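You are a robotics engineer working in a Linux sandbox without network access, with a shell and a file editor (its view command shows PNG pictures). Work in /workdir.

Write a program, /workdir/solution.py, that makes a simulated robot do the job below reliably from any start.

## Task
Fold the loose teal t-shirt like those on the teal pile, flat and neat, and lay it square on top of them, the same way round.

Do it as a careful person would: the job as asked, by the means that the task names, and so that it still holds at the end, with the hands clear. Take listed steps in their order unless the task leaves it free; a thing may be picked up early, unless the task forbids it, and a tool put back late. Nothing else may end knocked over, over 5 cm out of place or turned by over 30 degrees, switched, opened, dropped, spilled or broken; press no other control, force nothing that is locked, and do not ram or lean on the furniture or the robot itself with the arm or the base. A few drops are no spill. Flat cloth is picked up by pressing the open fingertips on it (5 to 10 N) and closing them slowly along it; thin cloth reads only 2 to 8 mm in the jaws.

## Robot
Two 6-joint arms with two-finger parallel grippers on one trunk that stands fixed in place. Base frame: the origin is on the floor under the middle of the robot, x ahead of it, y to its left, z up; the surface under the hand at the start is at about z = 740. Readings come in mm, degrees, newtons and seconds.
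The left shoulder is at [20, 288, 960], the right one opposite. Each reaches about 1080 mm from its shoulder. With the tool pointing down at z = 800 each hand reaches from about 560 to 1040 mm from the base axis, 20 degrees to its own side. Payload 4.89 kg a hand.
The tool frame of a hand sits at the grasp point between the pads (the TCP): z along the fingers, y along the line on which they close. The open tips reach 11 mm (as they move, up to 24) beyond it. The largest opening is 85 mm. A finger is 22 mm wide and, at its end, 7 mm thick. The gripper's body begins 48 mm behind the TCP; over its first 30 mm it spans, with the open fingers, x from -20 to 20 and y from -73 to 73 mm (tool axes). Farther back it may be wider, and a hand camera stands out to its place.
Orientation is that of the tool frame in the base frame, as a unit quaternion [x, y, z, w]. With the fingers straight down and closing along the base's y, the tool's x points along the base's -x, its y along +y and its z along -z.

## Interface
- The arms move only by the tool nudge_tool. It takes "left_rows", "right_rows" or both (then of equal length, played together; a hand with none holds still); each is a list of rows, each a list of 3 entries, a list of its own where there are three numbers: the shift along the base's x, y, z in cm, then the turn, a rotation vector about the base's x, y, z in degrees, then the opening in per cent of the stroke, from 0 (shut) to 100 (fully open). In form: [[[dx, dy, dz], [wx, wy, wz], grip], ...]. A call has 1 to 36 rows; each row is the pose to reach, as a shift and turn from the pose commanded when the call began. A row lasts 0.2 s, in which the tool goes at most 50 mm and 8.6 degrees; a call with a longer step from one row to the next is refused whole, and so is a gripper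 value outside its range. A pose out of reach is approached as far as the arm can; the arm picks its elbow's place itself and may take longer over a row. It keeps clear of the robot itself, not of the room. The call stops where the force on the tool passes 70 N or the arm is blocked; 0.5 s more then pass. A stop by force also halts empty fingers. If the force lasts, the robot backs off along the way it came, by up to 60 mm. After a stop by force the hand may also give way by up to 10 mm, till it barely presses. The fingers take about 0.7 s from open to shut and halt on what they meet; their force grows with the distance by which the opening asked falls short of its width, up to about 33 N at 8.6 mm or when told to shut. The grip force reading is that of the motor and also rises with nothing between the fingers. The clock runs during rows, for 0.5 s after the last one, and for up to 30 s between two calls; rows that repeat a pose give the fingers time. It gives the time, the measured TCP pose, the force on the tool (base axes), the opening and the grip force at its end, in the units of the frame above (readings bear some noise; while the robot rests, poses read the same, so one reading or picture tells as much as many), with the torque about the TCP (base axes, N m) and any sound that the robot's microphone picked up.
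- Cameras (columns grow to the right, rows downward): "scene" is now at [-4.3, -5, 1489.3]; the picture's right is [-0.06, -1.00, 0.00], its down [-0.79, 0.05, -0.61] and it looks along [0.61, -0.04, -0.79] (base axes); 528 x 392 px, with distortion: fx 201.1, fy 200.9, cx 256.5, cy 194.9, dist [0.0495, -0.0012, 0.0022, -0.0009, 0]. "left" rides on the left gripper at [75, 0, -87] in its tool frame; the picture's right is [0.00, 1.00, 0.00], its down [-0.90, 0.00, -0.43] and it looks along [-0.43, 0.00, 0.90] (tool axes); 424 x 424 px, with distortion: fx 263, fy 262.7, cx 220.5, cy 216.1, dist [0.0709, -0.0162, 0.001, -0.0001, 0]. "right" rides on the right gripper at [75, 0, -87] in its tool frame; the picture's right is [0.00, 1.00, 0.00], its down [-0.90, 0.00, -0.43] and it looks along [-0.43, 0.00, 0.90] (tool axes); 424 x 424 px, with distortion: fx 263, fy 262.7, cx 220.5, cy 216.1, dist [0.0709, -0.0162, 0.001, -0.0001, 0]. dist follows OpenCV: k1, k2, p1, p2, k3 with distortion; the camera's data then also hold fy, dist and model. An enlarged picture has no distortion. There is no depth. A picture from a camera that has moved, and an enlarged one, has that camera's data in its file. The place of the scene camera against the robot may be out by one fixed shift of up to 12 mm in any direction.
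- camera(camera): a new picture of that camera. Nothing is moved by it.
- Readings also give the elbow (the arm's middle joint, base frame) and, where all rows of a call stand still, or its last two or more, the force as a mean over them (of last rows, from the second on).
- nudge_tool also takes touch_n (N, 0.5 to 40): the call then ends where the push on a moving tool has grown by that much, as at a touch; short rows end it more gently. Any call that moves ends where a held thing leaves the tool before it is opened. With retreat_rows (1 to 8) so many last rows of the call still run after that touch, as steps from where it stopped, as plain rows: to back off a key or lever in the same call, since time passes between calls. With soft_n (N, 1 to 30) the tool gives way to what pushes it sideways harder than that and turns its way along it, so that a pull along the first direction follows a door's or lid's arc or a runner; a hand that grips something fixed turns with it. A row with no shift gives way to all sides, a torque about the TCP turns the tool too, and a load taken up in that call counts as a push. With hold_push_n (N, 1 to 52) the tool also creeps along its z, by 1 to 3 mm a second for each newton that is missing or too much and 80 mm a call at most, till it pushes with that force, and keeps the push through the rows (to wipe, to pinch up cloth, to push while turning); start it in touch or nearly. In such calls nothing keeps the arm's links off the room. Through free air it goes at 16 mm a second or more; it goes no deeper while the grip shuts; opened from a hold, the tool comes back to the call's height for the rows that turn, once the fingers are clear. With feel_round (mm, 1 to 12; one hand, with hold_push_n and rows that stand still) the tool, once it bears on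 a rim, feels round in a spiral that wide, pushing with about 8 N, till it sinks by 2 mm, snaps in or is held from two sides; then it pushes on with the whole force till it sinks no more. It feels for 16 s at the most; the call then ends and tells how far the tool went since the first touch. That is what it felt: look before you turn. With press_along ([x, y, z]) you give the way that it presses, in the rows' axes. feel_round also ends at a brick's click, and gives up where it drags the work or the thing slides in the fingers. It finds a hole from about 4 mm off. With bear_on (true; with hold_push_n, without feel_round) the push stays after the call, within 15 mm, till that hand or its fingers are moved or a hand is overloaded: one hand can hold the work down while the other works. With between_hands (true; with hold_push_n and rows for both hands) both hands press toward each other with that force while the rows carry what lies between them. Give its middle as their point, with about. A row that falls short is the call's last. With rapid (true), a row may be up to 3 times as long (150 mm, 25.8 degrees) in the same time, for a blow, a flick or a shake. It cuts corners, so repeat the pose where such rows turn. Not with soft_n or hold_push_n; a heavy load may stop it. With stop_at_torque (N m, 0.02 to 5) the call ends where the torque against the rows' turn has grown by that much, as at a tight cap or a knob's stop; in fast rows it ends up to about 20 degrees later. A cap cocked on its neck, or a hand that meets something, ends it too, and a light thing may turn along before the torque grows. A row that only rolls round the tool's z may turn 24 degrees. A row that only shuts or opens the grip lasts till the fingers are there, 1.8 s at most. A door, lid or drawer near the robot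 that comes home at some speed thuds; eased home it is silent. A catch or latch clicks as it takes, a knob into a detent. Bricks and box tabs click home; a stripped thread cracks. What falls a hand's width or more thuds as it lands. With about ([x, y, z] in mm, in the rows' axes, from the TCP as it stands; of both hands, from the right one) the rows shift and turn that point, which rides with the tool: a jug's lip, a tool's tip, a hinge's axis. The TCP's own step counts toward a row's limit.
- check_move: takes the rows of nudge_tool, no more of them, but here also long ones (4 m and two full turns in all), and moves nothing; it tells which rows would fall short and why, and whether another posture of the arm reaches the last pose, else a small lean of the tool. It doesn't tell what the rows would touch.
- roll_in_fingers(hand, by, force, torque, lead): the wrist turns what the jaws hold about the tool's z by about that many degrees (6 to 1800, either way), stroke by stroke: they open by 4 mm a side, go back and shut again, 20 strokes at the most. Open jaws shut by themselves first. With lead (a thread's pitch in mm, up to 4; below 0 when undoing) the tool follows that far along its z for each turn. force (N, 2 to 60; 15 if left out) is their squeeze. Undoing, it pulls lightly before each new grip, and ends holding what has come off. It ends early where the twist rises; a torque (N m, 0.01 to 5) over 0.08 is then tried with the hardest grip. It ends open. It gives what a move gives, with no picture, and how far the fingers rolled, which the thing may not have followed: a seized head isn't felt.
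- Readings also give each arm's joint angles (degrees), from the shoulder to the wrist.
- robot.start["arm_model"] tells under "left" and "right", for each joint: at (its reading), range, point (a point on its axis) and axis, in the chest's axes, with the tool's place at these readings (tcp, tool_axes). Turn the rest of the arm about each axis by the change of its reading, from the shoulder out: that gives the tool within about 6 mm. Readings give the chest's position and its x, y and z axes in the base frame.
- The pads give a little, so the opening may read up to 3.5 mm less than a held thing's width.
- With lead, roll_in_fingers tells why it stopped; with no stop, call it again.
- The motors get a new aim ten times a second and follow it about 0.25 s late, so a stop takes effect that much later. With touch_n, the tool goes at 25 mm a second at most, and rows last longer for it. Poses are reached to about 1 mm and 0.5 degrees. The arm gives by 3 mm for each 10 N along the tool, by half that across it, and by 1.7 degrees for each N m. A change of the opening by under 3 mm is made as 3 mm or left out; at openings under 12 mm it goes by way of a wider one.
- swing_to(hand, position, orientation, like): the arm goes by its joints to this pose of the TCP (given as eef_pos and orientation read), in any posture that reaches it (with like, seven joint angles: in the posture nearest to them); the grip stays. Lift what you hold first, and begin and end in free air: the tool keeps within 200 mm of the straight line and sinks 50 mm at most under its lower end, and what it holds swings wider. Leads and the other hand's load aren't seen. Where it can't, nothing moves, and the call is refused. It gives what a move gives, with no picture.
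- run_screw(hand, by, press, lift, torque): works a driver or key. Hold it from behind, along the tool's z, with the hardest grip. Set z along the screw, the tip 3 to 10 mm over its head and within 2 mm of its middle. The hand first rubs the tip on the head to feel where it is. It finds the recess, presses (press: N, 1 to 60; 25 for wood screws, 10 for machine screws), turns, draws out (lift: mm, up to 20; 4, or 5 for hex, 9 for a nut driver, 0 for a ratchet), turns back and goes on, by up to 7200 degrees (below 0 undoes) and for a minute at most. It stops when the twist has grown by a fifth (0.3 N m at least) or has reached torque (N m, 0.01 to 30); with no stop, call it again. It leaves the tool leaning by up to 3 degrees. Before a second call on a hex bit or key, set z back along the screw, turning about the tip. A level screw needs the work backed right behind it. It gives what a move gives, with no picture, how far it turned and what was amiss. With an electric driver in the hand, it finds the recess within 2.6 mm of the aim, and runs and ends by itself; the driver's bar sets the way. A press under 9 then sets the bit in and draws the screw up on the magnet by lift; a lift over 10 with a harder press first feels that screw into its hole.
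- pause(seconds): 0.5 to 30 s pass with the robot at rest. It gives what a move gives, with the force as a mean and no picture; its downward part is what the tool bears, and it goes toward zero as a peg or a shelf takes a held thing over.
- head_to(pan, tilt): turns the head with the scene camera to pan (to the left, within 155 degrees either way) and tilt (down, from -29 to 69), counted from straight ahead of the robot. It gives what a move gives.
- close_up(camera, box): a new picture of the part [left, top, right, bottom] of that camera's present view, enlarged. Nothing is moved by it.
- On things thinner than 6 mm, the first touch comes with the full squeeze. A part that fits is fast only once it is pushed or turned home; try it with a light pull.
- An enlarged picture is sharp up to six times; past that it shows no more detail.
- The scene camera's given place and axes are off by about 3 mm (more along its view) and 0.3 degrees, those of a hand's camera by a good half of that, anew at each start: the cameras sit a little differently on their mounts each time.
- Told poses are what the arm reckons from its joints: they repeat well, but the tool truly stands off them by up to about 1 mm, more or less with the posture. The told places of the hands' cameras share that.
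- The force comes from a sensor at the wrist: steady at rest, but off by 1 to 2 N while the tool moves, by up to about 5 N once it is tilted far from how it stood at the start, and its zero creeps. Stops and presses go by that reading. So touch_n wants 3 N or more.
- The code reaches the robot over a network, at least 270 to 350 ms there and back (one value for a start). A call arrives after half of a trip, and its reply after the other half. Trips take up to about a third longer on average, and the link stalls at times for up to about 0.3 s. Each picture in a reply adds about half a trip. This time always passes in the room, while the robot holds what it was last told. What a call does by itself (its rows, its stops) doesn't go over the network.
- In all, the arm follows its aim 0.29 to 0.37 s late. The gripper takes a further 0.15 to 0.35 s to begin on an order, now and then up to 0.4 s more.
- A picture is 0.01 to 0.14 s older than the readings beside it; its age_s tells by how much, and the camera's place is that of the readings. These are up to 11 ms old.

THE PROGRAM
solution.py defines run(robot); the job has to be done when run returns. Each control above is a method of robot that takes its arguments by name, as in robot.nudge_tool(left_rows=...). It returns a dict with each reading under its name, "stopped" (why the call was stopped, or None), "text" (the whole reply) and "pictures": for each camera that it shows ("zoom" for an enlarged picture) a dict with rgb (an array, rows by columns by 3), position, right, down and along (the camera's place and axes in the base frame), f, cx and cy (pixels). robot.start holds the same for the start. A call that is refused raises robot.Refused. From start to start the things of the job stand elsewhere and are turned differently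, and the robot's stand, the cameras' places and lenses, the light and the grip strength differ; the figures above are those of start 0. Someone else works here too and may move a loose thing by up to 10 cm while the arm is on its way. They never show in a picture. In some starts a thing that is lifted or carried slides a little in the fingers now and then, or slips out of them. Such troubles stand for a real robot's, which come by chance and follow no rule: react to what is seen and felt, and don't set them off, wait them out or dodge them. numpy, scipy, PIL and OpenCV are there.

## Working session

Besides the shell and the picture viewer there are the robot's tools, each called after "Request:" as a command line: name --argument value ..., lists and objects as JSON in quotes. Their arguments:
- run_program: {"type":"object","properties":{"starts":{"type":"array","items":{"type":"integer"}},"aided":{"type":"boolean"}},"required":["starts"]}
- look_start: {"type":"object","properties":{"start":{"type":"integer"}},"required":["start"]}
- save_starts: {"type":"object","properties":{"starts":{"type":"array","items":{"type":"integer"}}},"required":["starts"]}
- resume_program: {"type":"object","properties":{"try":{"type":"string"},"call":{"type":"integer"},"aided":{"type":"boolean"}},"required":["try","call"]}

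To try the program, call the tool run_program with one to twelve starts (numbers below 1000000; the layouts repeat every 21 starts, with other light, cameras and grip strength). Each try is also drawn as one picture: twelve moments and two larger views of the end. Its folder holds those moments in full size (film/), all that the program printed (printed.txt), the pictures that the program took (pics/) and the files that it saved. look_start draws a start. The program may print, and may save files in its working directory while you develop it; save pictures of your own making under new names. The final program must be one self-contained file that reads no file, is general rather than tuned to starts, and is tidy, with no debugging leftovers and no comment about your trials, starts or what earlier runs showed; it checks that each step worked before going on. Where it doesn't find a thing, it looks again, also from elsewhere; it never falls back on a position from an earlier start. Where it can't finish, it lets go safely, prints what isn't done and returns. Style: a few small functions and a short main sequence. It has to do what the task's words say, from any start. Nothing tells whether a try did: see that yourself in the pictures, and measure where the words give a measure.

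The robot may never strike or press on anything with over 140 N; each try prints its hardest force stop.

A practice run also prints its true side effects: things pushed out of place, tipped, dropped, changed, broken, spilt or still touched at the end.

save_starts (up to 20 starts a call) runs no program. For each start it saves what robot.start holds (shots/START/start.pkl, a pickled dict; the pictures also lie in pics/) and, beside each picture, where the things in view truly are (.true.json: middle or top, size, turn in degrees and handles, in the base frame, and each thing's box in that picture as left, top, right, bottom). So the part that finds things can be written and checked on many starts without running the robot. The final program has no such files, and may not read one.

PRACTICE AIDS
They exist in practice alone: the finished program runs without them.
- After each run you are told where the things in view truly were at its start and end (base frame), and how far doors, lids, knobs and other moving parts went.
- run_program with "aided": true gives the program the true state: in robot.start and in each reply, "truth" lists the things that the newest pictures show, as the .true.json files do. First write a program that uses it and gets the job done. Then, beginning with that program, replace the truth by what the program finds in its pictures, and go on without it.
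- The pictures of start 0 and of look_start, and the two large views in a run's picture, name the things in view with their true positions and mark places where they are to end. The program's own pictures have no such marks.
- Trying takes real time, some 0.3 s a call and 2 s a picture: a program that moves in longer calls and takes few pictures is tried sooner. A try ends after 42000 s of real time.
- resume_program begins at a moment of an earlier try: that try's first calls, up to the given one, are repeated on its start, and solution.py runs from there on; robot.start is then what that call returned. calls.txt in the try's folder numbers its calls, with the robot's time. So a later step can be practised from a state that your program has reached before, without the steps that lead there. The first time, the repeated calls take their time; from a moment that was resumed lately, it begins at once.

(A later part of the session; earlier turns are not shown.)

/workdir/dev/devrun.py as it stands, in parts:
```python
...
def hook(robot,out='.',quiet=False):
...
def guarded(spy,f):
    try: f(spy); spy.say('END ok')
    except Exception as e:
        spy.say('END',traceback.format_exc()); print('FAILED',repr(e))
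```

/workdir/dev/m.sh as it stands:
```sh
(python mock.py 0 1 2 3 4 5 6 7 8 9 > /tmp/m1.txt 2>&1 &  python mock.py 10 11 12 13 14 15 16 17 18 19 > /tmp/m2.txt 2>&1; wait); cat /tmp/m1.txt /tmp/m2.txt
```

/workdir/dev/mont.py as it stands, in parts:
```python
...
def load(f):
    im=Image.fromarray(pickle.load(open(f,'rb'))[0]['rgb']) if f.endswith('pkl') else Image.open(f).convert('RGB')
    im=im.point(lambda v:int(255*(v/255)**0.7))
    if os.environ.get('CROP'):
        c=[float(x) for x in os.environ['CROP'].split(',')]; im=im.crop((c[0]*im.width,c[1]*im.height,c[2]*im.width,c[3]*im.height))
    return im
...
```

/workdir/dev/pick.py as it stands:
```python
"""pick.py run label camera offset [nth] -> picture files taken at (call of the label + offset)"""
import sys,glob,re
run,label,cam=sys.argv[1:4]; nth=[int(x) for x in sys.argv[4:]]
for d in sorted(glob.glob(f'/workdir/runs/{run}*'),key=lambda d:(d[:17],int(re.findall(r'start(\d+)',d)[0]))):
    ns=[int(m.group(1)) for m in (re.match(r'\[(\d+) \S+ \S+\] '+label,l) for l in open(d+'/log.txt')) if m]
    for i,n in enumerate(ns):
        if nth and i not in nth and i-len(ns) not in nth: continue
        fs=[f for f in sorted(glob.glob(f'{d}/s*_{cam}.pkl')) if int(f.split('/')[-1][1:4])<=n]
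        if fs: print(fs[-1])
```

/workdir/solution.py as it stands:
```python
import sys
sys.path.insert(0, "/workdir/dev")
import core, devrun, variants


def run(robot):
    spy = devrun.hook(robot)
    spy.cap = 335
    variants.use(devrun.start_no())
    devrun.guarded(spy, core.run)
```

```bash
cd /workdir/dev; cat > build.py <<'E'
"""build.py [rec]: core.py without its trace hook -> /workdir/solution.py (rec: with a recorder of the replies appended)"""
import ast,sys,re
src=open('/workdir/dev/core.py').read(); lines=src.split('\n'); drop=set()
for n in ast.walk(ast.parse(src)):
    if isinstance(n,ast.FunctionDef) and n.name=='trace': drop|=set(range(n.lineno-1,n.end_lineno+2))
    if isinstance(n,ast.Expr) and isinstance(n.value,ast.Call) and getattr(n.value.func,'id','')=='trace': drop|=set(range(n.lineno-1,n.end_lineno))
out='\n'.join(l for i,l in enumerate(lines) if i not in drop)
tree=ast.parse(out); assert 'trace' not in out
used={n.id for n in ast.walk(tree) if isinstance(n,ast.Name) and isinstance(n.ctx,ast.Load)}|{n.attr for n in ast.walk(tree) if isinstance(n,ast.Attribute)}
for f in ast.walk(tree):
    if isinstance(f,ast.FunctionDef):
        st={n.id for n in ast.walk(f) if isinstance(n,ast.Name) and isinstance(n.ctx,ast.Store)}|{a.arg for a in f.args.args}
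        ld={n.id for n in ast.walk(f) if isinstance(n,ast.Name) and isinstance(n.ctx,ast.Load)}
        if st-ld-{'_'}: print('unused in',f.name,st-ld-{'_'})
        if f.name not in used and f.name not in('run','__init__'): print('unused function',f.name)
for n in tree.body:
    if isinstance(n,ast.Assign):
        for t in ast.walk(n):
            if isinstance(t,ast.Name) and isinstance(t.ctx,ast.Store) and t.id not in used: print('unused global',t.id)
open('/workdir/dev/final.py','w').write(out)
if 'rec' in sys.argv:
    out+='''

_run = run


def run(robot):
    import pickle
    file = open("replies.pkl", "wb")

    class Recorder:
        start, Refused = robot.start, robot.Refused

        def __getattr__(self, name):
            def call(**arguments):
                try:
                    reply = getattr(robot, name)(**arguments)
                except robot.Refused as refusal:
                    pickle.dump((name, arguments, str(refusal)), file)
                    raise
                pickle.dump((name, arguments, dict(reply)), file)
                file.flush()
                return reply
            return call

    pickle.dump(dict(robot.start), file)
    _run(Recorder())
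    file.close()
'''
open('/workdir/solution.py','w').write(out); print(len(out.split('\n')),'lines, longest',max(map(len,out.split('\n'))))
E
cat > replay.py <<'E'
"""replay.py dirs...: runs core.py over the recorded replies and writes log.txt, v*.png, s*.pkl as the dev wrapper does"""
import sys,pickle,numpy as np,core,devrun
class Replay:
    class Refused(Exception): pass
    def __init__(s,d): s.f=open(d+'/replies.pkl','rb'); s.start=pickle.load(s.f)
    def __getattr__(s,name):
        def call(**k):
            n,a,r=pickle.load(s.f); assert n==name,(n,name)
            if isinstance(r,str): raise s.Refused(r)
            return r
        return call
for d in sys.argv[1:]:
    spy=devrun.hook(Replay(d),out=d); t=core.trace
    core.trace=lambda *w,shoot=(),t=t,**k:t(*w,**k)
    devrun.guarded(spy,core.run)
E
python build.py rec; FACES=[0,1] sh m.sh | uniq | cut -c1-170 | tail -50
```

```text
1279 lines, longest 136
0 0 162 (33, 'turn_over') l:turn_over(toy y182 x384 z859) r:turn_over(body) l:bring_pile_near(toy y182 x384 z859) l:look_at_pile(toy y216 x383 z890)
0 1 184 (23, 'fold_in_half') r:look_at_pile(body)
1 0 push 1 255 push 0 -75 push 0 75 push 1 -255 218 (22, 'fold_in_half')
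1 1 push 1 255 push 0 -75 push 0 75 push 1 -255 241 (28, 'turn_over')
2 0 161 (35, 'turn_over') l:lay_away(toy y116 x441 z986)
2 1 181 (27, 'fold_in_half') l:look_at_shirt(body) r:turn_over(body) r:lay_on_pile(body)
3 0 161 (27, 'turn_over') l:look_at_shirt(body) l:hang_by_side(body)
3 1 184 (35, 'turn_over') r:turn_over(body)
4 0 162 (27, 'turn_over') r:turn_over(body) l:lay_away(toy y115 x432 z969)
4 1 185 (34, 'bring_pile_near') r:turn_over(body) l:lay_away(toy y113 x485 z972)
5 0 push 1 150 push 1 -150 192 (26, 'bring_pile_near') r:turn_over(body)
5 1 push 1 150 push 1 -150 214 (21, 'fold_in_half') l:turn_over(body) l:fold_in_half(body)
6 0 162 (22, 'check_stack') r:check_stack(body) r:turn_over(body) r:look_at_pile(body)
6 1 184 (22, 'check_stack') r:check_stack(body) l:fold_in_half(body)
7 0 162 (34, 'turn_over') r:turn_over(body) l:lay_away(toy y114 x399 z994)
7 1 183 (26, 'bring_pile_near') r:turn_over(body)
8 0 push 1 165 push 1 -165 190 (26, 'fold_in_half')
8 1 push 1 165 push 1 -165 216 (25, 'turn_over')
9 0 push 1 150 push 0 -165 push 0 165 push 1 -150 217 (30, 'fold_in_half') l:lay_away(toy y113 x441 z896)
9 1 push 1 150 push 0 -165 push 0 165 push 1 -150 239 (14, 'lay_on_pile')
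10 0 push 1 255 push 1 -255 192 (24, 'turn_over')
10 1 push 1 255 push 1 -255 217 (29, 'fold_in_half')
11 0 push 1 90 push 1 -90 190 (26, 'turn_over') r:turn_over(body)
11 1 push 1 90 push 1 -90 212 (21, 'fold_in_half') l:lay_on_pile(reach[596, -81, 1161, -27, -18, -153, 0]) l:turn_over(body) l:fold_in_half(body)
12 0 163 (34, 'turn_over') l:lay_away(toy y113 x422 z994) r:turn_over(body)
12 1 185 (24, 'fold_in_half') l:hang_by_side(toy y114 x480 z1006) r:look_at_pile(body) l:lay_away(toy y117 x480 z967)
13 0 push 1 45 push 1 -45 189 (44, 'fold_in_half')
13 1 push 1 45 push 1 -45 213 (28, 'turn_over') r:turn_over(body)
14 0 push 1 330 push 0 -254 push 0 255 push 1 -330 225 (25, 'turn_over')
14 1 push 1 270 push 0 -300 push 0 300 push 1 -270 246 (31, 'turn_over')
15 0 push 1 30 push 1 -30 187 (27, 'turn_over') l:hang_by_side(body) l:lay_away(toy y111 x388 z1024)
15 1 push 1 30 push 1 -30 209 (28, 'bring_pile_near') r:turn_over(body)
16 0 push 1 90 push 1 -90 189 (27, 'fold_in_half')
16 1 push 1 90 push 1 -90 211 (24, 'turn_over')
17 0 push 1 225 push 1 -225 196 (23, 'take_tip') l:lay_away(toy y122 x431 z958) l:turn_over(body) r:look_at_shirt(body)
17 1 push 1 225 push 1 -225 218 (23, 'take_tip') l:turn_over(body) l:fold_in_half(body) r:look_at_shirt(body)
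18 0 160 (28, 'turn_over')
18 1 183 (30, 'turn_over') r:look_at_pile(body) r:turn_over(body)
19 0 159 (28, 'turn_over')
19 1 183 (33, 'bring_pile_near') r:look_at_pile(body) r:turn_over(body)
```

```bash
cd /workdir; cp dev/core.py dev/core_v15.py; python -c "import solution; print('ok')"
```

```text
ok
```

Request:
run_program --starts '[294,295,296,298,300,301,303,304,306,307,308,311]'

```text
start 294: the program ran to its end; ended at 182 s after 61 calls; force stops 0; side effects: none; picture: runs/015_start294/film.png
truly, at the start (base frame, mm): loose teal t-shirt middle [519.0, -47.0, 781.0], its own corners (two of the hem, then the upper outer ends) [[406.0, 40.0, 742.0], [526.0, -30.0, 741.0], [412.0, -90.0, 743.0], [481.0, 50.0, 741.0]], the middle of its top edge [648.0, -103.0, 749.0], 13% lying open; folded teal t-shirt middle [542.0, -496.0, 769.0], turned -72.0 degrees; folded teal t-shirt middle [553.0, -489.0, 749.0], turned -75.0 degrees
truly, at the end (base frame, mm): loose teal t-shirt middle [521.0, -511.0, 792.0], its own corners (two of the hem, then the upper outer ends) [[645.0, -414.0, 795.0], [632.0, -521.0, 794.0], [614.0, -583.0, 801.0], [618.0, -515.0, 806.0]], the middle of its top edge [700.0, -450.0, 781.0], 29% lying open; folded teal t-shirt middle [542.0, -496.0, 769.0], turned -72.0 degrees; grey key cover middle [465.0, 600.0, 747.0], turned 0.0 degrees

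start 295: the program ran to its end; ended at 246 s after 80 calls; force stops 0; side effects: none; picture: runs/015_start295/film.png
truly, at the start (base frame, mm): loose teal t-shirt middle [648.0, -296.0, 781.0], its own corners (two of the hem, then the upper outer ends) [[511.0, -254.0, 742.0], [648.0, -277.0, 741.0], [563.0, -374.0, 743.0], [577.0, -218.0, 741.0]], the middle of its top edge [788.0, -303.0, 749.0], 13% lying open; folded teal t-shirt middle [649.0, -605.0, 769.0], turned -99.0 degrees; folded teal t-shirt middle [665.0, -604.0, 749.0], turned -101.0 degrees
truly, at the end (base frame, mm): loose teal t-shirt middle [625.0, -600.0, 792.0], its own corners (two of the hem, then the upper outer ends) [[735.0, -604.0, 789.0], [728.0, -651.0, 788.0], [678.0, -695.0, 789.0], [703.0, -614.0, 784.0]], the middle of its top edge [816.0, -617.0, 781.0], 28% lying open; white piano key middle [512.0, 450.0, 746.0], turned -89.0 degrees; white piano key middle [512.0, 500.0, 746.0], turned -89.0 degrees; folded teal t-shirt middle [646.0, -602.0, 769.0], turned -98.0 degrees; white piano key middle [512.0, 550.0, 746.0], turned -88.0 degrees

start 296: the program ran to its end; ended at 188 s after 60 calls; force stops 0; side effects: none; picture: runs/015_start296/film.png
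truly, at the start (base frame, mm): loose teal t-shirt middle [586.0, 104.0, 781.0], its own corners (two of the hem, then the upper outer ends) [[445.0, 125.0, 742.0], [583.0, 122.0, 741.0], [514.0, 14.0, 743.0], [505.0, 171.0, 741.0]], the middle of its top edge [726.0, 118.0, 749.0], 13% lying open; folded teal t-shirt middle [541.0, -251.0, 769.0], turned -94.0 degrees; folded teal t-shirt middle [558.0, -254.0, 749.0], turned -97.0 degrees
truly, at the end (base frame, mm): loose teal t-shirt middle [521.0, -251.0, 792.0], its own corners (two of the hem, then the upper outer ends) [[661.0, -212.0, 786.0], [619.0, -301.0, 805.0], [593.0, -326.0, 793.0], [604.0, -245.0, 784.0]], the middle of its top edge [703.0, -286.0, 781.0], 29% lying open; folded teal t-shirt middle [541.0, -251.0, 769.0], turned -94.0 degrees

start 298: the program ran to its end; ended at 191 s after 61 calls; force stops 0; side effects: none; picture: runs/015_start298/film.png
truly, at the start (base frame, mm): loose teal t-shirt middle [583.0, -109.0, 781.0], its own corners (two of the hem, then the upper outer ends) [[452.0, -52.0, 742.0], [585.0, -90.0, 741.0], [490.0, -177.0, 743.0], [522.0, -24.0, 741.0]], the middle of its top edge [722.0, -131.0, 749.0], 13% lying open; folded teal t-shirt middle [515.0, -434.0, 769.0], turned -68.0 degrees; folded teal t-shirt middle [525.0, -431.0, 749.0], turned -70.0 degrees
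truly, at the end (base frame, mm): loose teal t-shirt middle [496.0, -439.0, 791.0], its own corners (two of the hem, then the upper outer ends) [[607.0, -329.0, 789.0], [626.0, -465.0, 796.0], [590.0, -465.0, 799.0], [602.0, -383.0, 790.0]], the middle of its top edge [673.0, -377.0, 781.0], 30% lying open; folded teal t-shirt middle [515.0, -434.0, 769.0], turned -68.0 degrees

start 300: the program ran to its end; ended at 180 s after 61 calls; force stops 0; side effects: none; picture: runs/015_start300/film.png
truly, at the start (base frame, mm): loose teal t-shirt middle [507.0, 25.0, 781.0], its own corners (two of the hem, then the upper outer ends) [[367.0, 51.0, 742.0], [505.0, 43.0, 741.0], [431.0, -62.0, 743.0], [428.0, 95.0, 741.0]], the middle of its top edge [647.0, 34.0, 749.0], 13% lying open; folded teal t-shirt middle [424.0, -448.0, 769.0], turned -83.0 degrees; folded teal t-shirt middle [438.0, -435.0, 749.0], turned -86.0 degrees
truly, at the end (base frame, mm): loose teal t-shirt middle [412.0, -455.0, 791.0], its own corners (two of the hem, then the upper outer ends) [[539.0, -398.0, 789.0], [517.0, -497.0, 796.0], [513.0, -486.0, 795.0], [512.0, -461.0, 808.0]], the middle of its top edge [597.0, -422.0, 781.0], 29% lying open; folded teal t-shirt middle [424.0, -448.0, 769.0], turned -83.0 degrees

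start 301: the program ran to its end; ended at 286 s after 101 calls; force stops 0; side effects: none; picture: runs/015_start301/film.png
truly, at the start (base frame, mm): loose teal t-shirt middle [477.0, -75.0, 781.0], its own corners (two of the hem, then the upper outer ends) [[343.0, -26.0, 742.0], [478.0, -56.0, 741.0], [389.0, -149.0, 743.0], [411.0, 6.0, 741.0]], the middle of its top edge [617.0, -89.0, 749.0], 13% lying open; folded teal t-shirt middle [520.0, -423.0, 769.0], turned -100.0 degrees; folded teal t-shirt middle [535.0, -421.0, 749.0], turned -103.0 degrees
truly, at the end (base frame, mm): loose teal t-shirt middle [506.0, -427.0, 791.0], its own corners (two of the hem, then the upper outer ends) [[626.0, -425.0, 787.0], [612.0, -495.0, 791.0], [603.0, -493.0, 791.0], [600.0, -418.0, 786.0]], the middle of its top edge [694.0, -462.0, 781.0], 29% lying open; grey key cover middle [515.0, 550.0, 747.0], turned 0.0 degrees; folded teal t-shirt middle [515.0, -425.0, 769.0], turned -99.0 degrees

start 303: the program ran to its end; ended at 738 s after 255 calls; force stops 0; side effects: none; picture: runs/015_start303/film.png
truly, at the start (base frame, mm): loose teal t-shirt middle [703.0, -138.0, 781.0], its own corners (two of the hem, then the upper outer ends) [[596.0, -44.0, 742.0], [711.0, -122.0, 741.0], [593.0, -174.0, 743.0], [671.0, -38.0, 741.0]], the middle of its top edge [828.0, -203.0, 749.0], 13% lying open; folded teal t-shirt middle [811.0, -473.0, 769.0], turned -95.0 degrees; folded teal t-shirt middle [827.0, -475.0, 749.0], turned -97.0 degrees
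truly, at the end (base frame, mm): loose teal t-shirt middle [792.0, -474.0, 792.0], its own corners (two of the hem, then the upper outer ends) [[917.0, -422.0, 793.0], [901.0, -515.0, 795.0], [884.0, -526.0, 789.0], [878.0, -474.0, 794.0]], the middle of its top edge [975.0, -472.0, 781.0], 29% lying open; folded teal t-shirt middle [804.0, -471.0, 769.0], turned -96.0 degrees
Trouble: the shirt sticks out over the pile
Trouble: the shirt did not open out

start 304: the program ran to its end; ended at 218 s after 70 calls; force stops 0; side effects: none; picture: runs/015_start304/film.png
truly, at the start (base frame, mm): loose teal t-shirt middle [647.0, -178.0, 781.0], its own corners (two of the hem, then the upper outer ends) [[505.0, -194.0, 742.0], [640.0, -162.0, 741.0], [600.0, -284.0, 743.0], [552.0, -135.0, 741.0]], the middle of its top edge [779.0, -130.0, 749.0], 13% lying open; folded teal t-shirt middle [658.0, -656.0, 769.0], turned -82.0 degrees; folded teal t-shirt middle [672.0, -642.0, 749.0], turned -85.0 degrees
truly, at the end (base frame, mm): loose teal t-shirt middle [634.0, -662.0, 793.0], its own corners (two of the hem, then the upper outer ends) [[771.0, -636.0, 791.0], [761.0, -698.0, 796.0], [715.0, -711.0, 789.0], [717.0, -639.0, 796.0]], the middle of its top edge [798.0, -637.0, 781.0], 28% lying open; white piano key middle [462.0, 500.0, 746.0], turned -89.0 degrees; white piano key middle [462.0, 550.0, 746.0], turned -89.0 degrees; folded teal t-shirt middle [646.0, -654.0, 769.0], turned -83.0 degrees; grey key cover middle [615.0, 450.0, 747.0], turned 0.0 degrees

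start 306: the program ran to its end; ended at 193 s after 62 calls; force stops 0; side effects: none; picture: runs/015_start306/film.png
truly, at the start (base frame, mm): loose teal t-shirt middle [567.0, -162.0, 781.0], its own corners (two of the hem, then the upper outer ends) [[446.0, -86.0, 742.0], [571.0, -145.0, 741.0], [464.0, -216.0, 743.0], [519.0, -69.0, 741.0]], the middle of its top edge [700.0, -206.0, 749.0], 13% lying open; folded teal t-shirt middle [535.0, -456.0, 769.0], turned -88.0 degrees; folded teal t-shirt middle [552.0, -450.0, 749.0], turned -91.0 degrees
truly, at the end (base frame, mm): loose teal t-shirt middle [519.0, -457.0, 792.0], its own corners (two of the hem, then the upper outer ends) [[657.0, -432.0, 789.0], [638.0, -513.0, 795.0], [601.0, -543.0, 791.0], [604.0, -444.0, 786.0]], the middle of its top edge [698.0, -442.0, 781.0], 29% lying open; grey key cover middle [515.0, 550.0, 747.0], turned 0.0 degrees; folded teal t-shirt middle [535.0, -456.0, 769.0], turned -88.0 degrees

start 307: the program ran to its end; ended at 218 s after 70 calls; force stops 0; side effects: none; picture: runs/015_start307/film.png
truly, at the start (base frame, mm): loose teal t-shirt middle [747.0, -39.0, 781.0], its own corners (two of the hem, then the upper outer ends) [[607.0, -9.0, 742.0], [745.0, -21.0, 741.0], [669.0, -124.0, 743.0], [670.0, 33.0, 741.0]], the middle of its top edge [887.0, -34.0, 749.0], 13% lying open; folded teal t-shirt middle [706.0, -382.0, 769.0], turned -80.0 degrees; folded teal t-shirt middle [719.0, -366.0, 749.0], turned -83.0 degrees
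truly, at the end (base frame, mm): loose teal t-shirt middle [684.0, -381.0, 794.0], its own corners (two of the hem, then the upper outer ends) [[802.0, -323.0, 791.0], [784.0, -400.0, 794.0], [761.0, -420.0, 799.0], [791.0, -360.0, 808.0]], the middle of its top edge [863.0, -352.0, 781.0], 28% lying open; folded teal t-shirt middle [703.0, -377.0, 769.0], turned -80.0 degrees

start 308: the program ran to its end; ended at 264 s after 85 calls; force stops 0; side effects: none; picture: runs/015_start308/film.png
truly, at the start (base frame, mm): loose teal t-shirt middle [716.0, -364.0, 781.0], its own corners (two of the hem, then the upper outer ends) [[588.0, -303.0, 742.0], [719.0, -346.0, 741.0], [621.0, -429.0, 743.0], [658.0, -277.0, 741.0]], the middle of its top edge [854.0, -392.0, 749.0], 13% lying open
truly, at the end (base frame, mm): loose teal t-shirt middle [765.0, -702.0, 793.0], its own corners (two of the hem, then the upper outer ends) [[862.0, -707.0, 788.0], [847.0, -811.0, 793.0], [856.0, -770.0, 789.0], [832.0, -720.0, 801.0]], the middle of its top edge [914.0, -745.0, 782.0], 28% lying open; white piano key middle [562.0, 400.0, 746.0], turned -89.0 degrees; white piano key middle [562.0, 450.0, 746.0], turned -89.0 degrees; folded teal t-shirt middle [782.0, -700.0, 769.0], turned -104.0 degrees; white piano key middle [562.0, 500.0, 746.0], turned -88.0 degrees; white piano key middle [562.0, 550.0, 746.0], turned -91.0 degrees

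start 311: the program ran to its end; ended at 233 s after 76 calls; force stops 0; side effects: none; picture: runs/015_start311/film.png
truly, at the start (base frame, mm): loose teal t-shirt middle [602.0, -390.0, 781.0], its own corners (two of the hem, then the upper outer ends) [[476.0, -324.0, 742.0], [605.0, -372.0, 741.0], [504.0, -451.0, 743.0], [547.0, -301.0, 741.0]], the middle of its top edge [739.0, -424.0, 749.0], 13% lying open; folded teal t-shirt middle [532.0, -759.0, 769.0], turned -78.0 degrees; folded teal t-shirt middle [544.0, -746.0, 749.0], turned -80.0 degrees
truly, at the end (base frame, mm): loose teal t-shirt middle [510.0, -767.0, 793.0], its own corners (two of the hem, then the upper outer ends) [[587.0, -726.0, 783.0], [613.0, -794.0, 786.0], [632.0, -793.0, 781.0], [607.0, -758.0, 799.0]], the middle of its top edge [706.0, -708.0, 779.0], 29% lying open; white piano key middle [412.0, 400.0, 746.0], turned -89.0 degrees; white piano key middle [412.0, 450.0, 746.0], turned -88.0 degrees; white piano key middle [412.0, 350.0, 746.0], turned -89.0 degrees; white piano key middle [412.0, 500.0, 746.0], turned -91.0 degrees; grey key cover middle [565.0, 300.0, 747.0], turned 0.0 degrees; white piano key middle [412.0, 550.0, 746.0], turned -91.0 degrees; folded teal t-shirt middle [526.0, -758.0, 769.0], turned -77.0 degrees; red piano case middle [581.0, 532.0, 766.0], turned -90.0 degrees
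```

```bash
cd /workdir; cd dev; ls ../runs/015_start294 | head; (python replay.py ../runs/015_start{294,295,296,298,300,301,304} > /tmp/r1.txt 2>&1 & python replay.py ../runs/015_start{303,306,307,308,311} > /tmp/r2.txt 2>&1; wait); cat /tmp/r1.txt /tmp/r2.txt; tail -qn1 ../runs/015_*/log.txt
```

```text
calls.txt
film
film.png
pics
printed.txt
replies.pkl
solution.py
Trouble: the shirt sticks out over the pile
Trouble: the shirt did not open out
[61 181s 3] END ok
[80 245s 3] END ok
[60 187s 3] END ok
[61 190s 3] END ok
[61 179s 4] END ok
[101 286s 3] END ok
[255 738s 8] END ok
[70 217s 2] END ok
[62 192s 2] END ok
[70 217s 4] END ok
[85 263s 5] END ok
[76 232s 3] END ok
```

```bash
cd /workdir/dev; python meas.py 015 2>&1 | cut -c1-260; cd ..; for n in 301 303; do echo == $n; grep -vE '\]   \. |\]     T' runs/015_start$n/log.txt | cut -c1-190 | grep -E 'span|diagonal|cuff|spread|hem |one side|both sides|TROUBLE|tip|survey|END|laid|stacked|print|packet|push'; done
```

```text
start294 along -190.0 178.0 across -147.0 143.0 size [368. 291.] [(-143, 137), (-144, 131), (-143, 137), (-139, 142)] [([1.0, -9.0], 6.2)]
start295 along -189.0 187.0 across -138.0 143.0 size [376. 281.] [(-134, 133), (-134, 136), (-137, 142), (-134, 143)] [([15.0, 6.0], 4.5)]
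start296 along -191.0 183.0 across -150.0 150.0 size [374. 300.] [(-134, 137), (-140, 138), (-148, 143), (-149, 150)] [([8.0, -13.0], -3.6)]
start298 along -192.0 182.0 across -150.0 164.0 size [374. 314.] [(-138, 139), (-141, 136), (-146, 157), (-143, 163)] [([7.0, -4.0], 1.5)]
start300 along -184.0 186.0 across -148.0 154.0 size [370. 302.] [(-136, 136), (-145, 134), (-146, 147), (-142, 150)] [([14.0, 1.0], 6.3)]
start301 along -181.0 192.0 across -144.0 139.0 size [373. 283.] [(-134, 135), (-135, 131), (-140, 135), (-143, 138)] [([27.0, -6.0], 0.5)]
start303 along -182.0 174.0 across -161.0 158.0 size [355. 319.] [(-138, 133), (-148, 151), (-157, 154), (-160, 146)] [([-3.0, -3.0], 5.2)]
start304 along -180.0 174.0 across -153.0 150.0 size [355. 304.] [(-134, 141), (-145, 141), (-151, 147), (-150, 149)] [([4.0, -6.0], 0.6)]
start306 along -182.0 179.0 across -149.0 154.0 size [361. 303.] [(-133, 137), (-139, 142), (-147, 151), (-148, 154)] [([3.0, 7.0], 3.2)]
start307 along -189.0 178.0 across -138.0 140.0 size [367. 277.] [(-135, 138), (-137, 135), (-137, 137), (-135, 137)] [([12.0, 2.0], -1.2)]
start308 along -182.0 194.0 across -156.0 151.0 size [376. 308.] [(-141, 137), (-150, 136), (-154, 145), (-141, 151)] [([21.0, 6.0], 4.5)]
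start311 along -187.0 197.0 across -139.0 140.0 size [384. 279.] [(-136, 132), (-135, 129), (-139, 136), (-134, 140)] [([28.0, -3.0], 4.6)]
== 301
[3 2s 0] survey 336.50
[6 8s 0] tip [340.8 -37.9] [344.2 -42.7]
[15 33s 0] span 673.45
[18 40s 0] diagonal [  0   0  20  50  85 120 160 200 240 245 285 275 245 230 200 170 135  80  80   0] 1169.00 {'left': 40.9375, 'right': 114.6875} 245.69
[28 64s 1] span 677.14
[31 71s 1] diagonal [  0   0  25  65  95 135 175 215 255 265 245 225 210 185 155 130 105  75  80] 1077.75 {'left': 51.5625, 'right': 94.375} 232.30
[41 96s 1] span 684.51
[44 104s 1] diagonal [  0   0  20  55  85 120 320 355 345 340 330 325 310 295 290 240 215 165 100   0] 1582.25 {'left': 43.4375, 'right': 193.75} 332.75
[48 115s 1] cuff [ -85. -249.] Frame([ 613. -195.],133.7) 1.00
[55 139s 1] spread Frame([ 749. -273.],96.2) 0.06
[55 139s 1] hem [ 684.3 -150. ] [array([-171.,  233.]), array([-184.,  233.]), array([-210.,  233.]), array([-224.,  232.])]
[59 157s 1] laid Frame([ 446. -242.],88.0) 620.26
[63 163s 1] both sides Frame([ 460. -242.],89.9) 612.62
[63 163s 1] one side Frame([ 426. -249.],87.9) 22.19
[70 183s 2] both sides Frame([ 464. -233.],89.9) 0.00
[76 210s 2] push 1 30.00
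[83 226s 2] packet Frame([445.  71.],449.1) 0.00
[85 237s 2] print [16.4 -4.6] -3.05
[91 259s 3] stacked [(array([28.9, -5.7]), 0.851052181856403)] [-180.3 -142. ] [188.9 137.8]
[91 259s 3] push 1 -24.82
[96 272s 3] push 0 -27.47
[101 286s 3] END ok
== 303
[3 2s 0] survey 345.88
[6 8s 0] tip [591.8 -52.5] [592.9 -54. ]
[15 32s 1] span 663.99
[18 39s 1] diagonal [  0   0  15  55 105 150 330 385 375 365 360 355 335 325 320 270 240 175  70] 1707.75 {'left': 43.75, 'right': 227.1875} 362.84
[22 50s 1] cuff [ -36.5 -264.5] Frame([ 845. -245.],134.4) 0.88
[29 77s 1] spread Frame([ 860. -340.],96.4) 0.00
[29 77s 1] hem [ 686.2 -150. ] [array([-174.,  235.]), array([-188.,  236.]), array([-204.,  234.]), array([-211.,  231.])]
[33 95s 1] laid Frame([ 633. -309.],88.0) 625.51
[37 102s 1] both sides Frame([ 653. -319.],88.6) 664.81
[37 102s 1] one side Frame([ 642. -320.],88.4) 0.00
[44 122s 1] both sides Frame([ 644. -314.],87.6) 0.00
[50 148s 2] push 1 195.00
[55 164s 2] push 0 -129.80
[62 184s 3] packet Frame([631.  33.],442.2) 0.00
[64 194s 3] print [-10.3   7.5] 6.21
[70 216s 3] stacked [(array([-0.7, -2.5]), 5.301652470334943)] [-180.3 -158.8] [171.2 155.8]
[70 216s 3] TROUBLE the shirt sticks out over the pile
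[73 222s 3] push 0 138.71
[78 235s 3] push 1 -191.98
[86 253s 3] survey 3.94
[108 312s 4] span 676.06
[111 319s 4] diagonal [  0  10  90 180 280 295 275 260 240 225 215 200 185 170 225 235 245 240 110   0] 1486.75 {'left': 153.4375, 'right': 239.375} 218.73
[121 344s 4] span 706.15
[124 350s 4] diagonal [  0   0  75 150 240 300 280 265 250 235 210 190 175 170 225 235 250 250 135   0] 1471.00 {'left': 128.75, 'right': 239.6875} 218.37
[134 374s 4] span 680.45
[137 381s 4] diagonal [  0   0  75 150 235 300 280 260 240 225 265 245 220 195 190 195 205 210  75] 1459.25 {'left': 128.75, 'right': 206.875} 241.76
[147 405s 4] span 683.05
[150 412s 4] diagonal [  0   0  65 135 210 280 270 250 235 275 265 245 225 200 180 190 200 200  80   0] 1426.25 {'left': 111.25, 'right': 198.75} 248.24
[150 412s 4] TROUBLE the shirt did not open out
[157 429s 5] survey 561.62
[160 434s 5] tip [721.6 215.6] [724.1 216.2]
[169 462s 5] span 706.18
[172 469s 5] diagonal [  0   0  15  50 100 135 185 225 265 275 275 265 250 240 225 205 185 140  85  80] 1308.25 {'left': 42.5, 'right': 142.8125} 258.02
[182 498s 5] span 668.75
[185 505s 5] diagonal [  0   0  45 105 160 210 265 290 285 325 305 290 275 255 235 215 160  85  75] 1455.75 {'left': 87.1875, 'right': 190.9375} 295.31
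[189 518s 5] cuff [-112.1 -349.8] Frame([ 690. -312.],120.2) 0.91
[196 545s 5] spread Frame([ 854. -340.],97.1) 7.00
[196 545s 5] hem [ 682.8 -150. ] [array([-175.,  217.]), array([-190.,  219.]), array([-205.,  216.]), array([-220.,  212.])]
[200 566s 6] laid Frame([ 633. -309.],88.0) 622.54
[204 572s 6] both sides Frame([ 660. -308.],88.7) 550.75
[204 572s 6] one side Frame([ 648. -311.],91.1) 32.12
[208 591s 6] laid Frame([ 633. -309.],88.0) 624.08
[212 597s 6] both sides Frame([ 651. -321.],87.9) 714.19
[212 597s 6] one side Frame([ 640. -319.],86.3) 0.00
[219 617s 6] both sides Frame([ 649. -317.],87.1) 0.00
[225 641s 7] push 1 195.00
[230 657s 7] push 0 -131.96
[237 676s 8] packet Frame([656.  25.],447.6) 0.00
[239 687s 8] print [11.6  1.3] 2.17
[245 709s 8] stacked [(array([15.9,  8.2]), 9.145737647428689)] [-180.1 -141.9] [186.8 148.2]
[245 709s 8] push 0 142.37
[250 722s 8] push 1 -208.98
[255 738s 8] END ok
```

View /tmp/a.png

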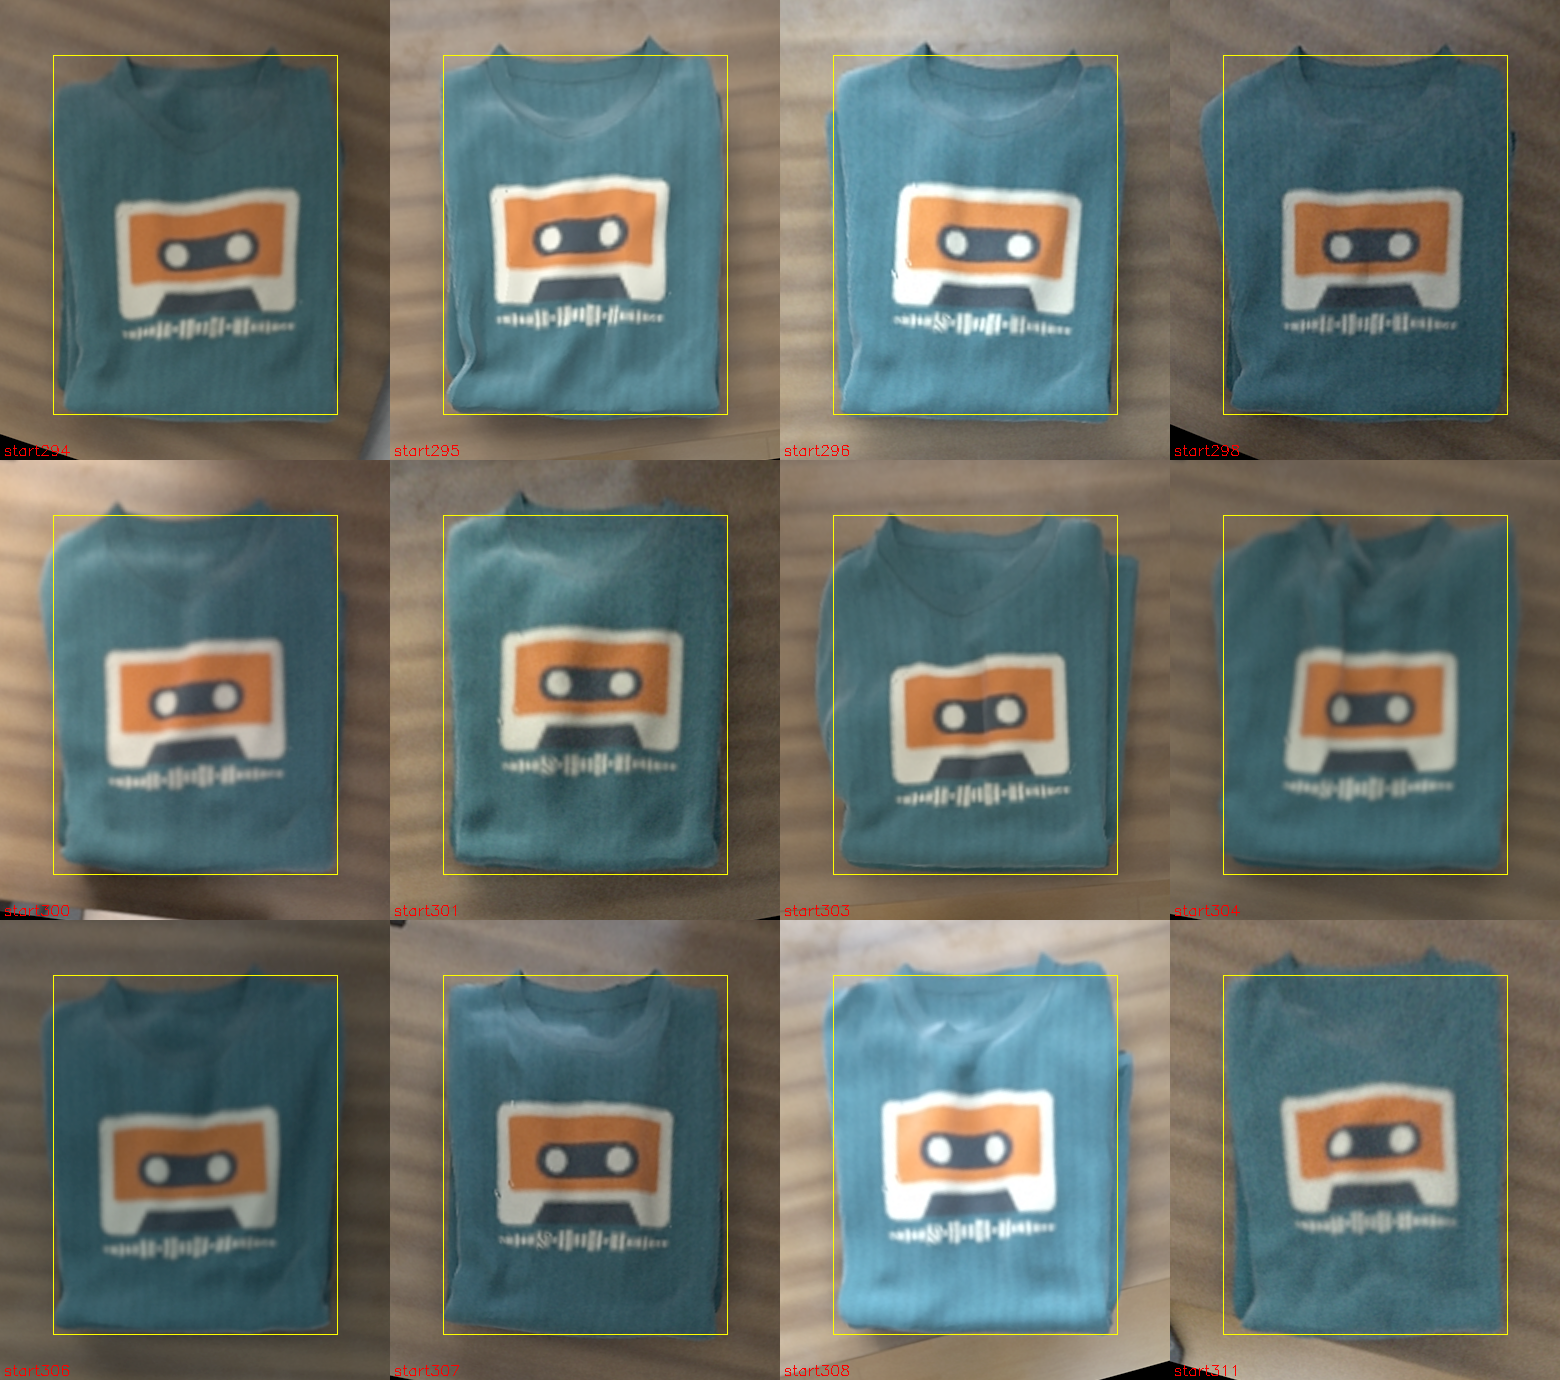

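```bash
cd /workdir/dev; cat > t16.py <<'E'
import glob,re,sys,pickle,numpy as np,subprocess
np.set_printoptions(linewidth=200,suppress=True,precision=2)
rows=[]
for run in sys.argv[1:]:
  M={l.split()[0]:l for l in subprocess.run(['python','meas.py',run],capture_output=True,text=True).stdout.split('\n') if l.startswith('start')}
  for k,l in M.items():
    T=open(f'/workdir/runs/{run}_{k}/log.txt').read(); T=T[:T.index('] stacked')]; L=T.split('\n')
    sides=np.array(eval(re.search(r'(\[\(-.*?\)\])',l)[1])); pr=eval(l[l.rindex('[(['):]) if '[([' in l else [([0,0],0)]
    ext=eval(re.findall(r'\] extent (.*)',T)[-1].replace(']] [[',']],[['))
    w=lambda i:[float(x) for x in re.findall(r' w([\d.]+) ',L[i])]
    ip=max(i for i,x in enumerate(L) if '] print' in x); io=max(i for i,x in enumerate(L) if '] over' in x); ih=max(i for i,x in enumerate(L) if '] flap' in x)
    off=np.array(re.search(r'print \[(.*?)\] (\S+)',L[ip]).expand(r'\1 \2').split(),float)
    strip=np.array(eval(re.findall(r'\] strip (.*)',T)[-1]))
    sw=re.findall(r"swing (\S+) \{'left': (\S+), 'right': (\S+)\}",T)[-1]
    tw=np.diff(np.array(ext[1]),axis=0)[0]
    print(k[5:],'L%2d'%(int(k[5:])%21),'W',np.ptp(sides,axis=1),'l/r',sides[2:,1].max(),sides[2:,0].min(),'| table',tw.astype(int),'strip',np.diff(strip,axis=0)[0].astype(int),'half jaws',w(ih-1),'jaws',w(ip-1),w(io-1),'off',off.round().astype(int),'->',pr[0][0],pr[0][1],'sw',[round(float(x)) for x in sw])
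E
python t16.py 013 014 015 | sort -t'[' -k2.13,2.15n
```

```text
290 L17 W [264 270 276 272] l/r 143 -134 | table [266 278 287] strip [243 246 246 253 259 268 281] half jaws [3.5, 6.8] jaws [8.1, 10.0] [7.6, 9.2] off [ 23  -1 -11] -> [12.0, 8.0] -2.6 sw [52, 0, 24]
307 L13 W [273 272 274 272] l/r 137 -137 | table [276 271 276] strip [243 245 251 251 258 266 283] half jaws [4.0, 4.4] jaws [6.8, 8.5] [6.4, 7.5] off [ 12 -11  -3] -> [12.0, 2.0] -1.2 sw [28, 36, -1]
311 L17 W [268 264 275 274] l/r 140 -139 | table [270 265 266] strip [243 243 243 251 253 253 258] half jaws [4.3, 5.2] jaws [8.4, 8.1] [7.2, 7.5] off [21  0 -9] -> [28.0, -3.0] 4.6 sw [58, -6, 28]
267 L15 W [262 266 279 276] l/r 131 -151 | table [258 258 266] strip [220 233 233 245 253 261 268] half jaws [3.6, 2.8] jaws [7.6, 8.8] [6.8, 8.0] off [15 13  4] -> [7.0, -7.0] 3.6 sw [6, 41, 0]
275 L 2 W [269 266 278 276] l/r 139 -143 | table [261 254 264] strip [238 238 240 243 245 250 263] half jaws [6.7, 4.3] jaws [8.7, 9.3] [7.5, 8.1] off [12 21 -2] -> [20.0, 10.0] 1.0 sw [10, 25, -1]
263 L11 W [265 275 277 277] l/r 139 -138 | table [273 270 278] strip [248 253 258 258 267 267 265] half jaws [4.4, 4.0] jaws [8.7, 9.1] [7.2, 8.4] off [ 2  7 -3] -> [2.0, 6.0] 3.5 sw [23, 36, 0]
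295 L 1 W [267 270 279 277] l/r 143 -137 | table [276 267 278] strip [251 250 253 256 261 268 283] half jaws [3.5, 4.1] jaws [9.2, 8.1] [8.1, 7.6] off [16 -8 -8] -> [15.0, 6.0] 4.5 sw [19, 37, 0]
269 L17 W [262 265 276 281] l/r 148 -133 | table [270 274 280] strip [241 246 248 253 263 273 273] half jaws [4.3, 4.8] jaws [7.9, 8.4] [7.2, 7.9] off [ 16  -5 -14] -> [7.0, 10.0] -0.9 sw [52, 0, 24]
294 L 0 W [280 275 280 281] l/r 142 -143 | table [269 273 276] strip [231 238 242 253 260 262 268] half jaws [4.5, 4.5] jaws [8.0, 11.5] [6.8, 10.0] off [ 6 -5  1] -> [1.0, -9.0] 6.2 sw [18, 36, 0]
301 L 7 W [269 266 275 281] l/r 138 -143 | table [263 262 270] strip [225 235 243 250 255 263 268] half jaws [4.1, 3.6] jaws [8.0, 8.0] [7.1, 7.1] off [16 -5 -3] -> [27.0, -6.0] 0.5 sw [23, 36, 0]
289 L16 W [273 278 279 286] l/r 140 -146 | table [271 271 277] strip [245 248 251 255 260 267 278] half jaws [3.2, 3.5] jaws [8.5, 10.5] [7.5, 9.2] off [11 -1 -1] -> [6.0, -12.0] 0.9 sw [29, 36, 0]
272 L20 W [273 278 296 289] l/r 156 -147 | table [273 273 278] strip [252 255 260 260 270 272 277] half jaws [3.6, 4.3] jaws [7.6, 8.2] [6.9, 7.9] off [15 14  2] -> [15.0, 16.0] 8.8 sw [11, 30, 0]
252 L 0 W [274 278 294 291] l/r 155 -143 | table [273 272 278] strip [242 248 255 257 268 268 272] half jaws [5.2, 5.6] jaws [7.2, 8.8] [6.8, 7.2] off [11  7 -1] -> [9.0, 4.0] 3.9 sw [10, 42, 0]
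292 L19 W [270 286 286 291] l/r 137 -156 | table [274 290 287] strip [237 247 253 261 273 278 283] half jaws [4.8, 5.6] jaws [8.4, 11.2] [7.6, 9.6] off [0 0 0] -> [21.0, 5.0] 1.6 sw [25, 30, 0]
300 L 6 W [272 279 293 292] l/r 150 -146 | table [276 275 278] strip [247 253 253 258 265 267 267] half jaws [5.1, 6.1] jaws [8.0, 8.0] [7.0, 7.7] off [0 0 0] -> [14.0, 1.0] 6.3 sw [0, 36, 0]
308 L14 W [278 286 299 292] l/r 151 -154 | table [276 279 278] strip [247 248 250 255 258 262 272] half jaws [4.0, 4.8] jaws [8.5, 8.8] [7.2, 7.5] off [0 0 0] -> [21.0, 6.0] 4.5 sw [21, 30, 0]
293 L20 W [271 276 284 294] l/r 151 -143 | table [271 268 274] strip [236 243 248 255 263 268 270] half jaws [6.0, 4.4] jaws [8.1, 9.6] [7.2, 8.5] off [19 -7 -4] -> [23.0, -3.0] -0.4 sw [1, 30, 0]
255 L 3 W [274 278 288 295] l/r 151 -144 | table [271 280 281] strip [248 247 253 255 263 266 275] half jaws [4.9, 3.8] jaws [8.4, 8.4] [7.7, 8.0] off [  1 -11  -5] -> [1.0, -3.0] 1.1 sw [4, 31, 0]
274 L 1 W [273 275 285 295] l/r 158 -137 | table [273 273 278] strip [248 251 252 261 268 268 274] half jaws [2.9, 5.1] jaws [6.7, 7.0] [6.4, 6.7] off [ -1 -13   6] -> [12.0, 0.0] 5.4 sw [23, 30, 0]
288 L15 W [262 275 292 295] l/r 147 -148 | table [275 268 267] strip [240 243 245 255 258 262 273] half jaws [5.6, 4.8] jaws [8.4, 11.6] [7.2, 9.6] off [10  2 -3] -> [11.0, -7.0] -3.3 sw [20, 36, 0]
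257 L 5 W [266 273 290 296] l/r 151 -147 | table [273 276 280] strip [248 253 257 260 270 273 276] half jaws [3.6, 5.5] jaws [8.0, 8.4] [7.2, 7.6] off [ 9 -2  1] -> [6.0, -7.0] 4.6 sw [18, 36, 0]
287 L14 W [276 289 295 297] l/r 144 -157 | table [281 272 271] strip [241 248 251 254 260 268 281] half jaws [7.2, 5.5] jaws [8.4, 10.1] [7.2, 8.4] off [19 11 -9] -> [20.0, -6.0] 3.4 sw [21, 36, -1]
296 L 2 W [271 278 291 299] l/r 150 -149 | table [273 278 281] strip [248 252 256 261 270 272 278] half jaws [4.8, 5.3] jaws [8.4, 8.1] [7.3, 7.6] off [ 11 -14  -8] -> [8.0, -13.0] -3.6 sw [10, 24, 0]
304 L10 W [275 286 298 299] l/r 149 -151 | table [286 281 276] strip [250 255 261 262 268 271 271] half jaws [2.9, 3.9] jaws [7.5, 8.3] [7.3, 8.3] off [-6 -6 -1] -> [4.0, -6.0] 0.6 sw [23, 30, 0]
306 L12 W [270 281 298 302] l/r 154 -148 | table [277 275 280] strip [245 253 255 258 268 275 275] half jaws [3.9, 4.8] jaws [8.7, 8.7] [7.5, 7.5] off [ 6  4 -2] -> [3.0, 7.0] 3.2 sw [20, 36, 0]
291 L18 W [277 288 300 303] l/r 148 -155 | table [279 282 279] strip [247 250 257 267 272 273 278] half jaws [6.5, 4.9] jaws [7.6, 8.1] [6.8, 7.6] off [1 6 1] -> [14.0, 2.0] 8.1 sw [1, 31, 0]
260 L 8 W [274 279 295 305] l/r 158 -147 | table [273 276 283] strip [248 250 256 260 261 268 275] half jaws [3.2, 3.2] jaws [8.5, 7.5] [7.2, 7.2] off [9 9 3] -> [16.0, 5.0] 5.9 sw [29, 36, 0]
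298 L 4 W [277 277 303 306] l/r 163 -146 | table [275 273 275] strip [247 250 255 257 265 265 270] half jaws [4.8, 4.8] jaws [8.8, 9.6] [7.2, 8.4] off [10 -6 -3] -> [7.0, -4.0] 1.5 sw [0, 37, 0]
303 L 9 W [271 299 311 306] l/r 154 -160 | table [267 276 272] strip [234 238 242 246 256 263 276] half jaws [2.3, 2.9] jaws [7.5, 8.8] [7.2, 7.5] off [-10   8   6] -> [-3.0, -3.0] 5.2 sw [24, 37, 0]
264 L12 W [280 283 305 310] l/r 157 -153 | table [265 278 286] strip [245 255 261 262 271 275 275] half jaws [3.2, 4.4] jaws [8.8, 8.0] [7.6, 7.2] off [-3  3 -2] -> [2.0, -6.0] 1.7 sw [26, 42, 0]
253 L 1 W [279 288 303 311] l/r 155 -157 | table [283 286 285] strip [258 260 260 268 268 275 283] half jaws [3.3, 5.0] jaws [7.6, 7.6] [6.9, 7.3] off [3 1 3] -> [23.0, -5.0] 4.1 sw [22, 36, 0]
```

```bash
cd /workdir/dev; python stages.py 015 304 303 298 307; grep -n 'stacked' ../runs/015_start{298,303,304,308}/log.txt | cut -c1-80
```

```text
../runs/015_start298/log.txt:73:[61 190s 3] stacked [(array([ 9.2, -5.5]), 1.539
../runs/015_start303/log.txt:84:[70 216s 3] stacked [(array([-0.7, -2.5]), 5.301
../runs/015_start303/log.txt:276:[245 709s 8] stacked [(array([15.9,  8.2]), 9.1
../runs/015_start304/log.txt:78:[65 201s 2] stacked [(array([ 5.7, -7.1]), 1.014
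../runs/015_start308/log.txt:84:[70 220s 5] stacked [(array([23.6,  7.4]), 4.328
```

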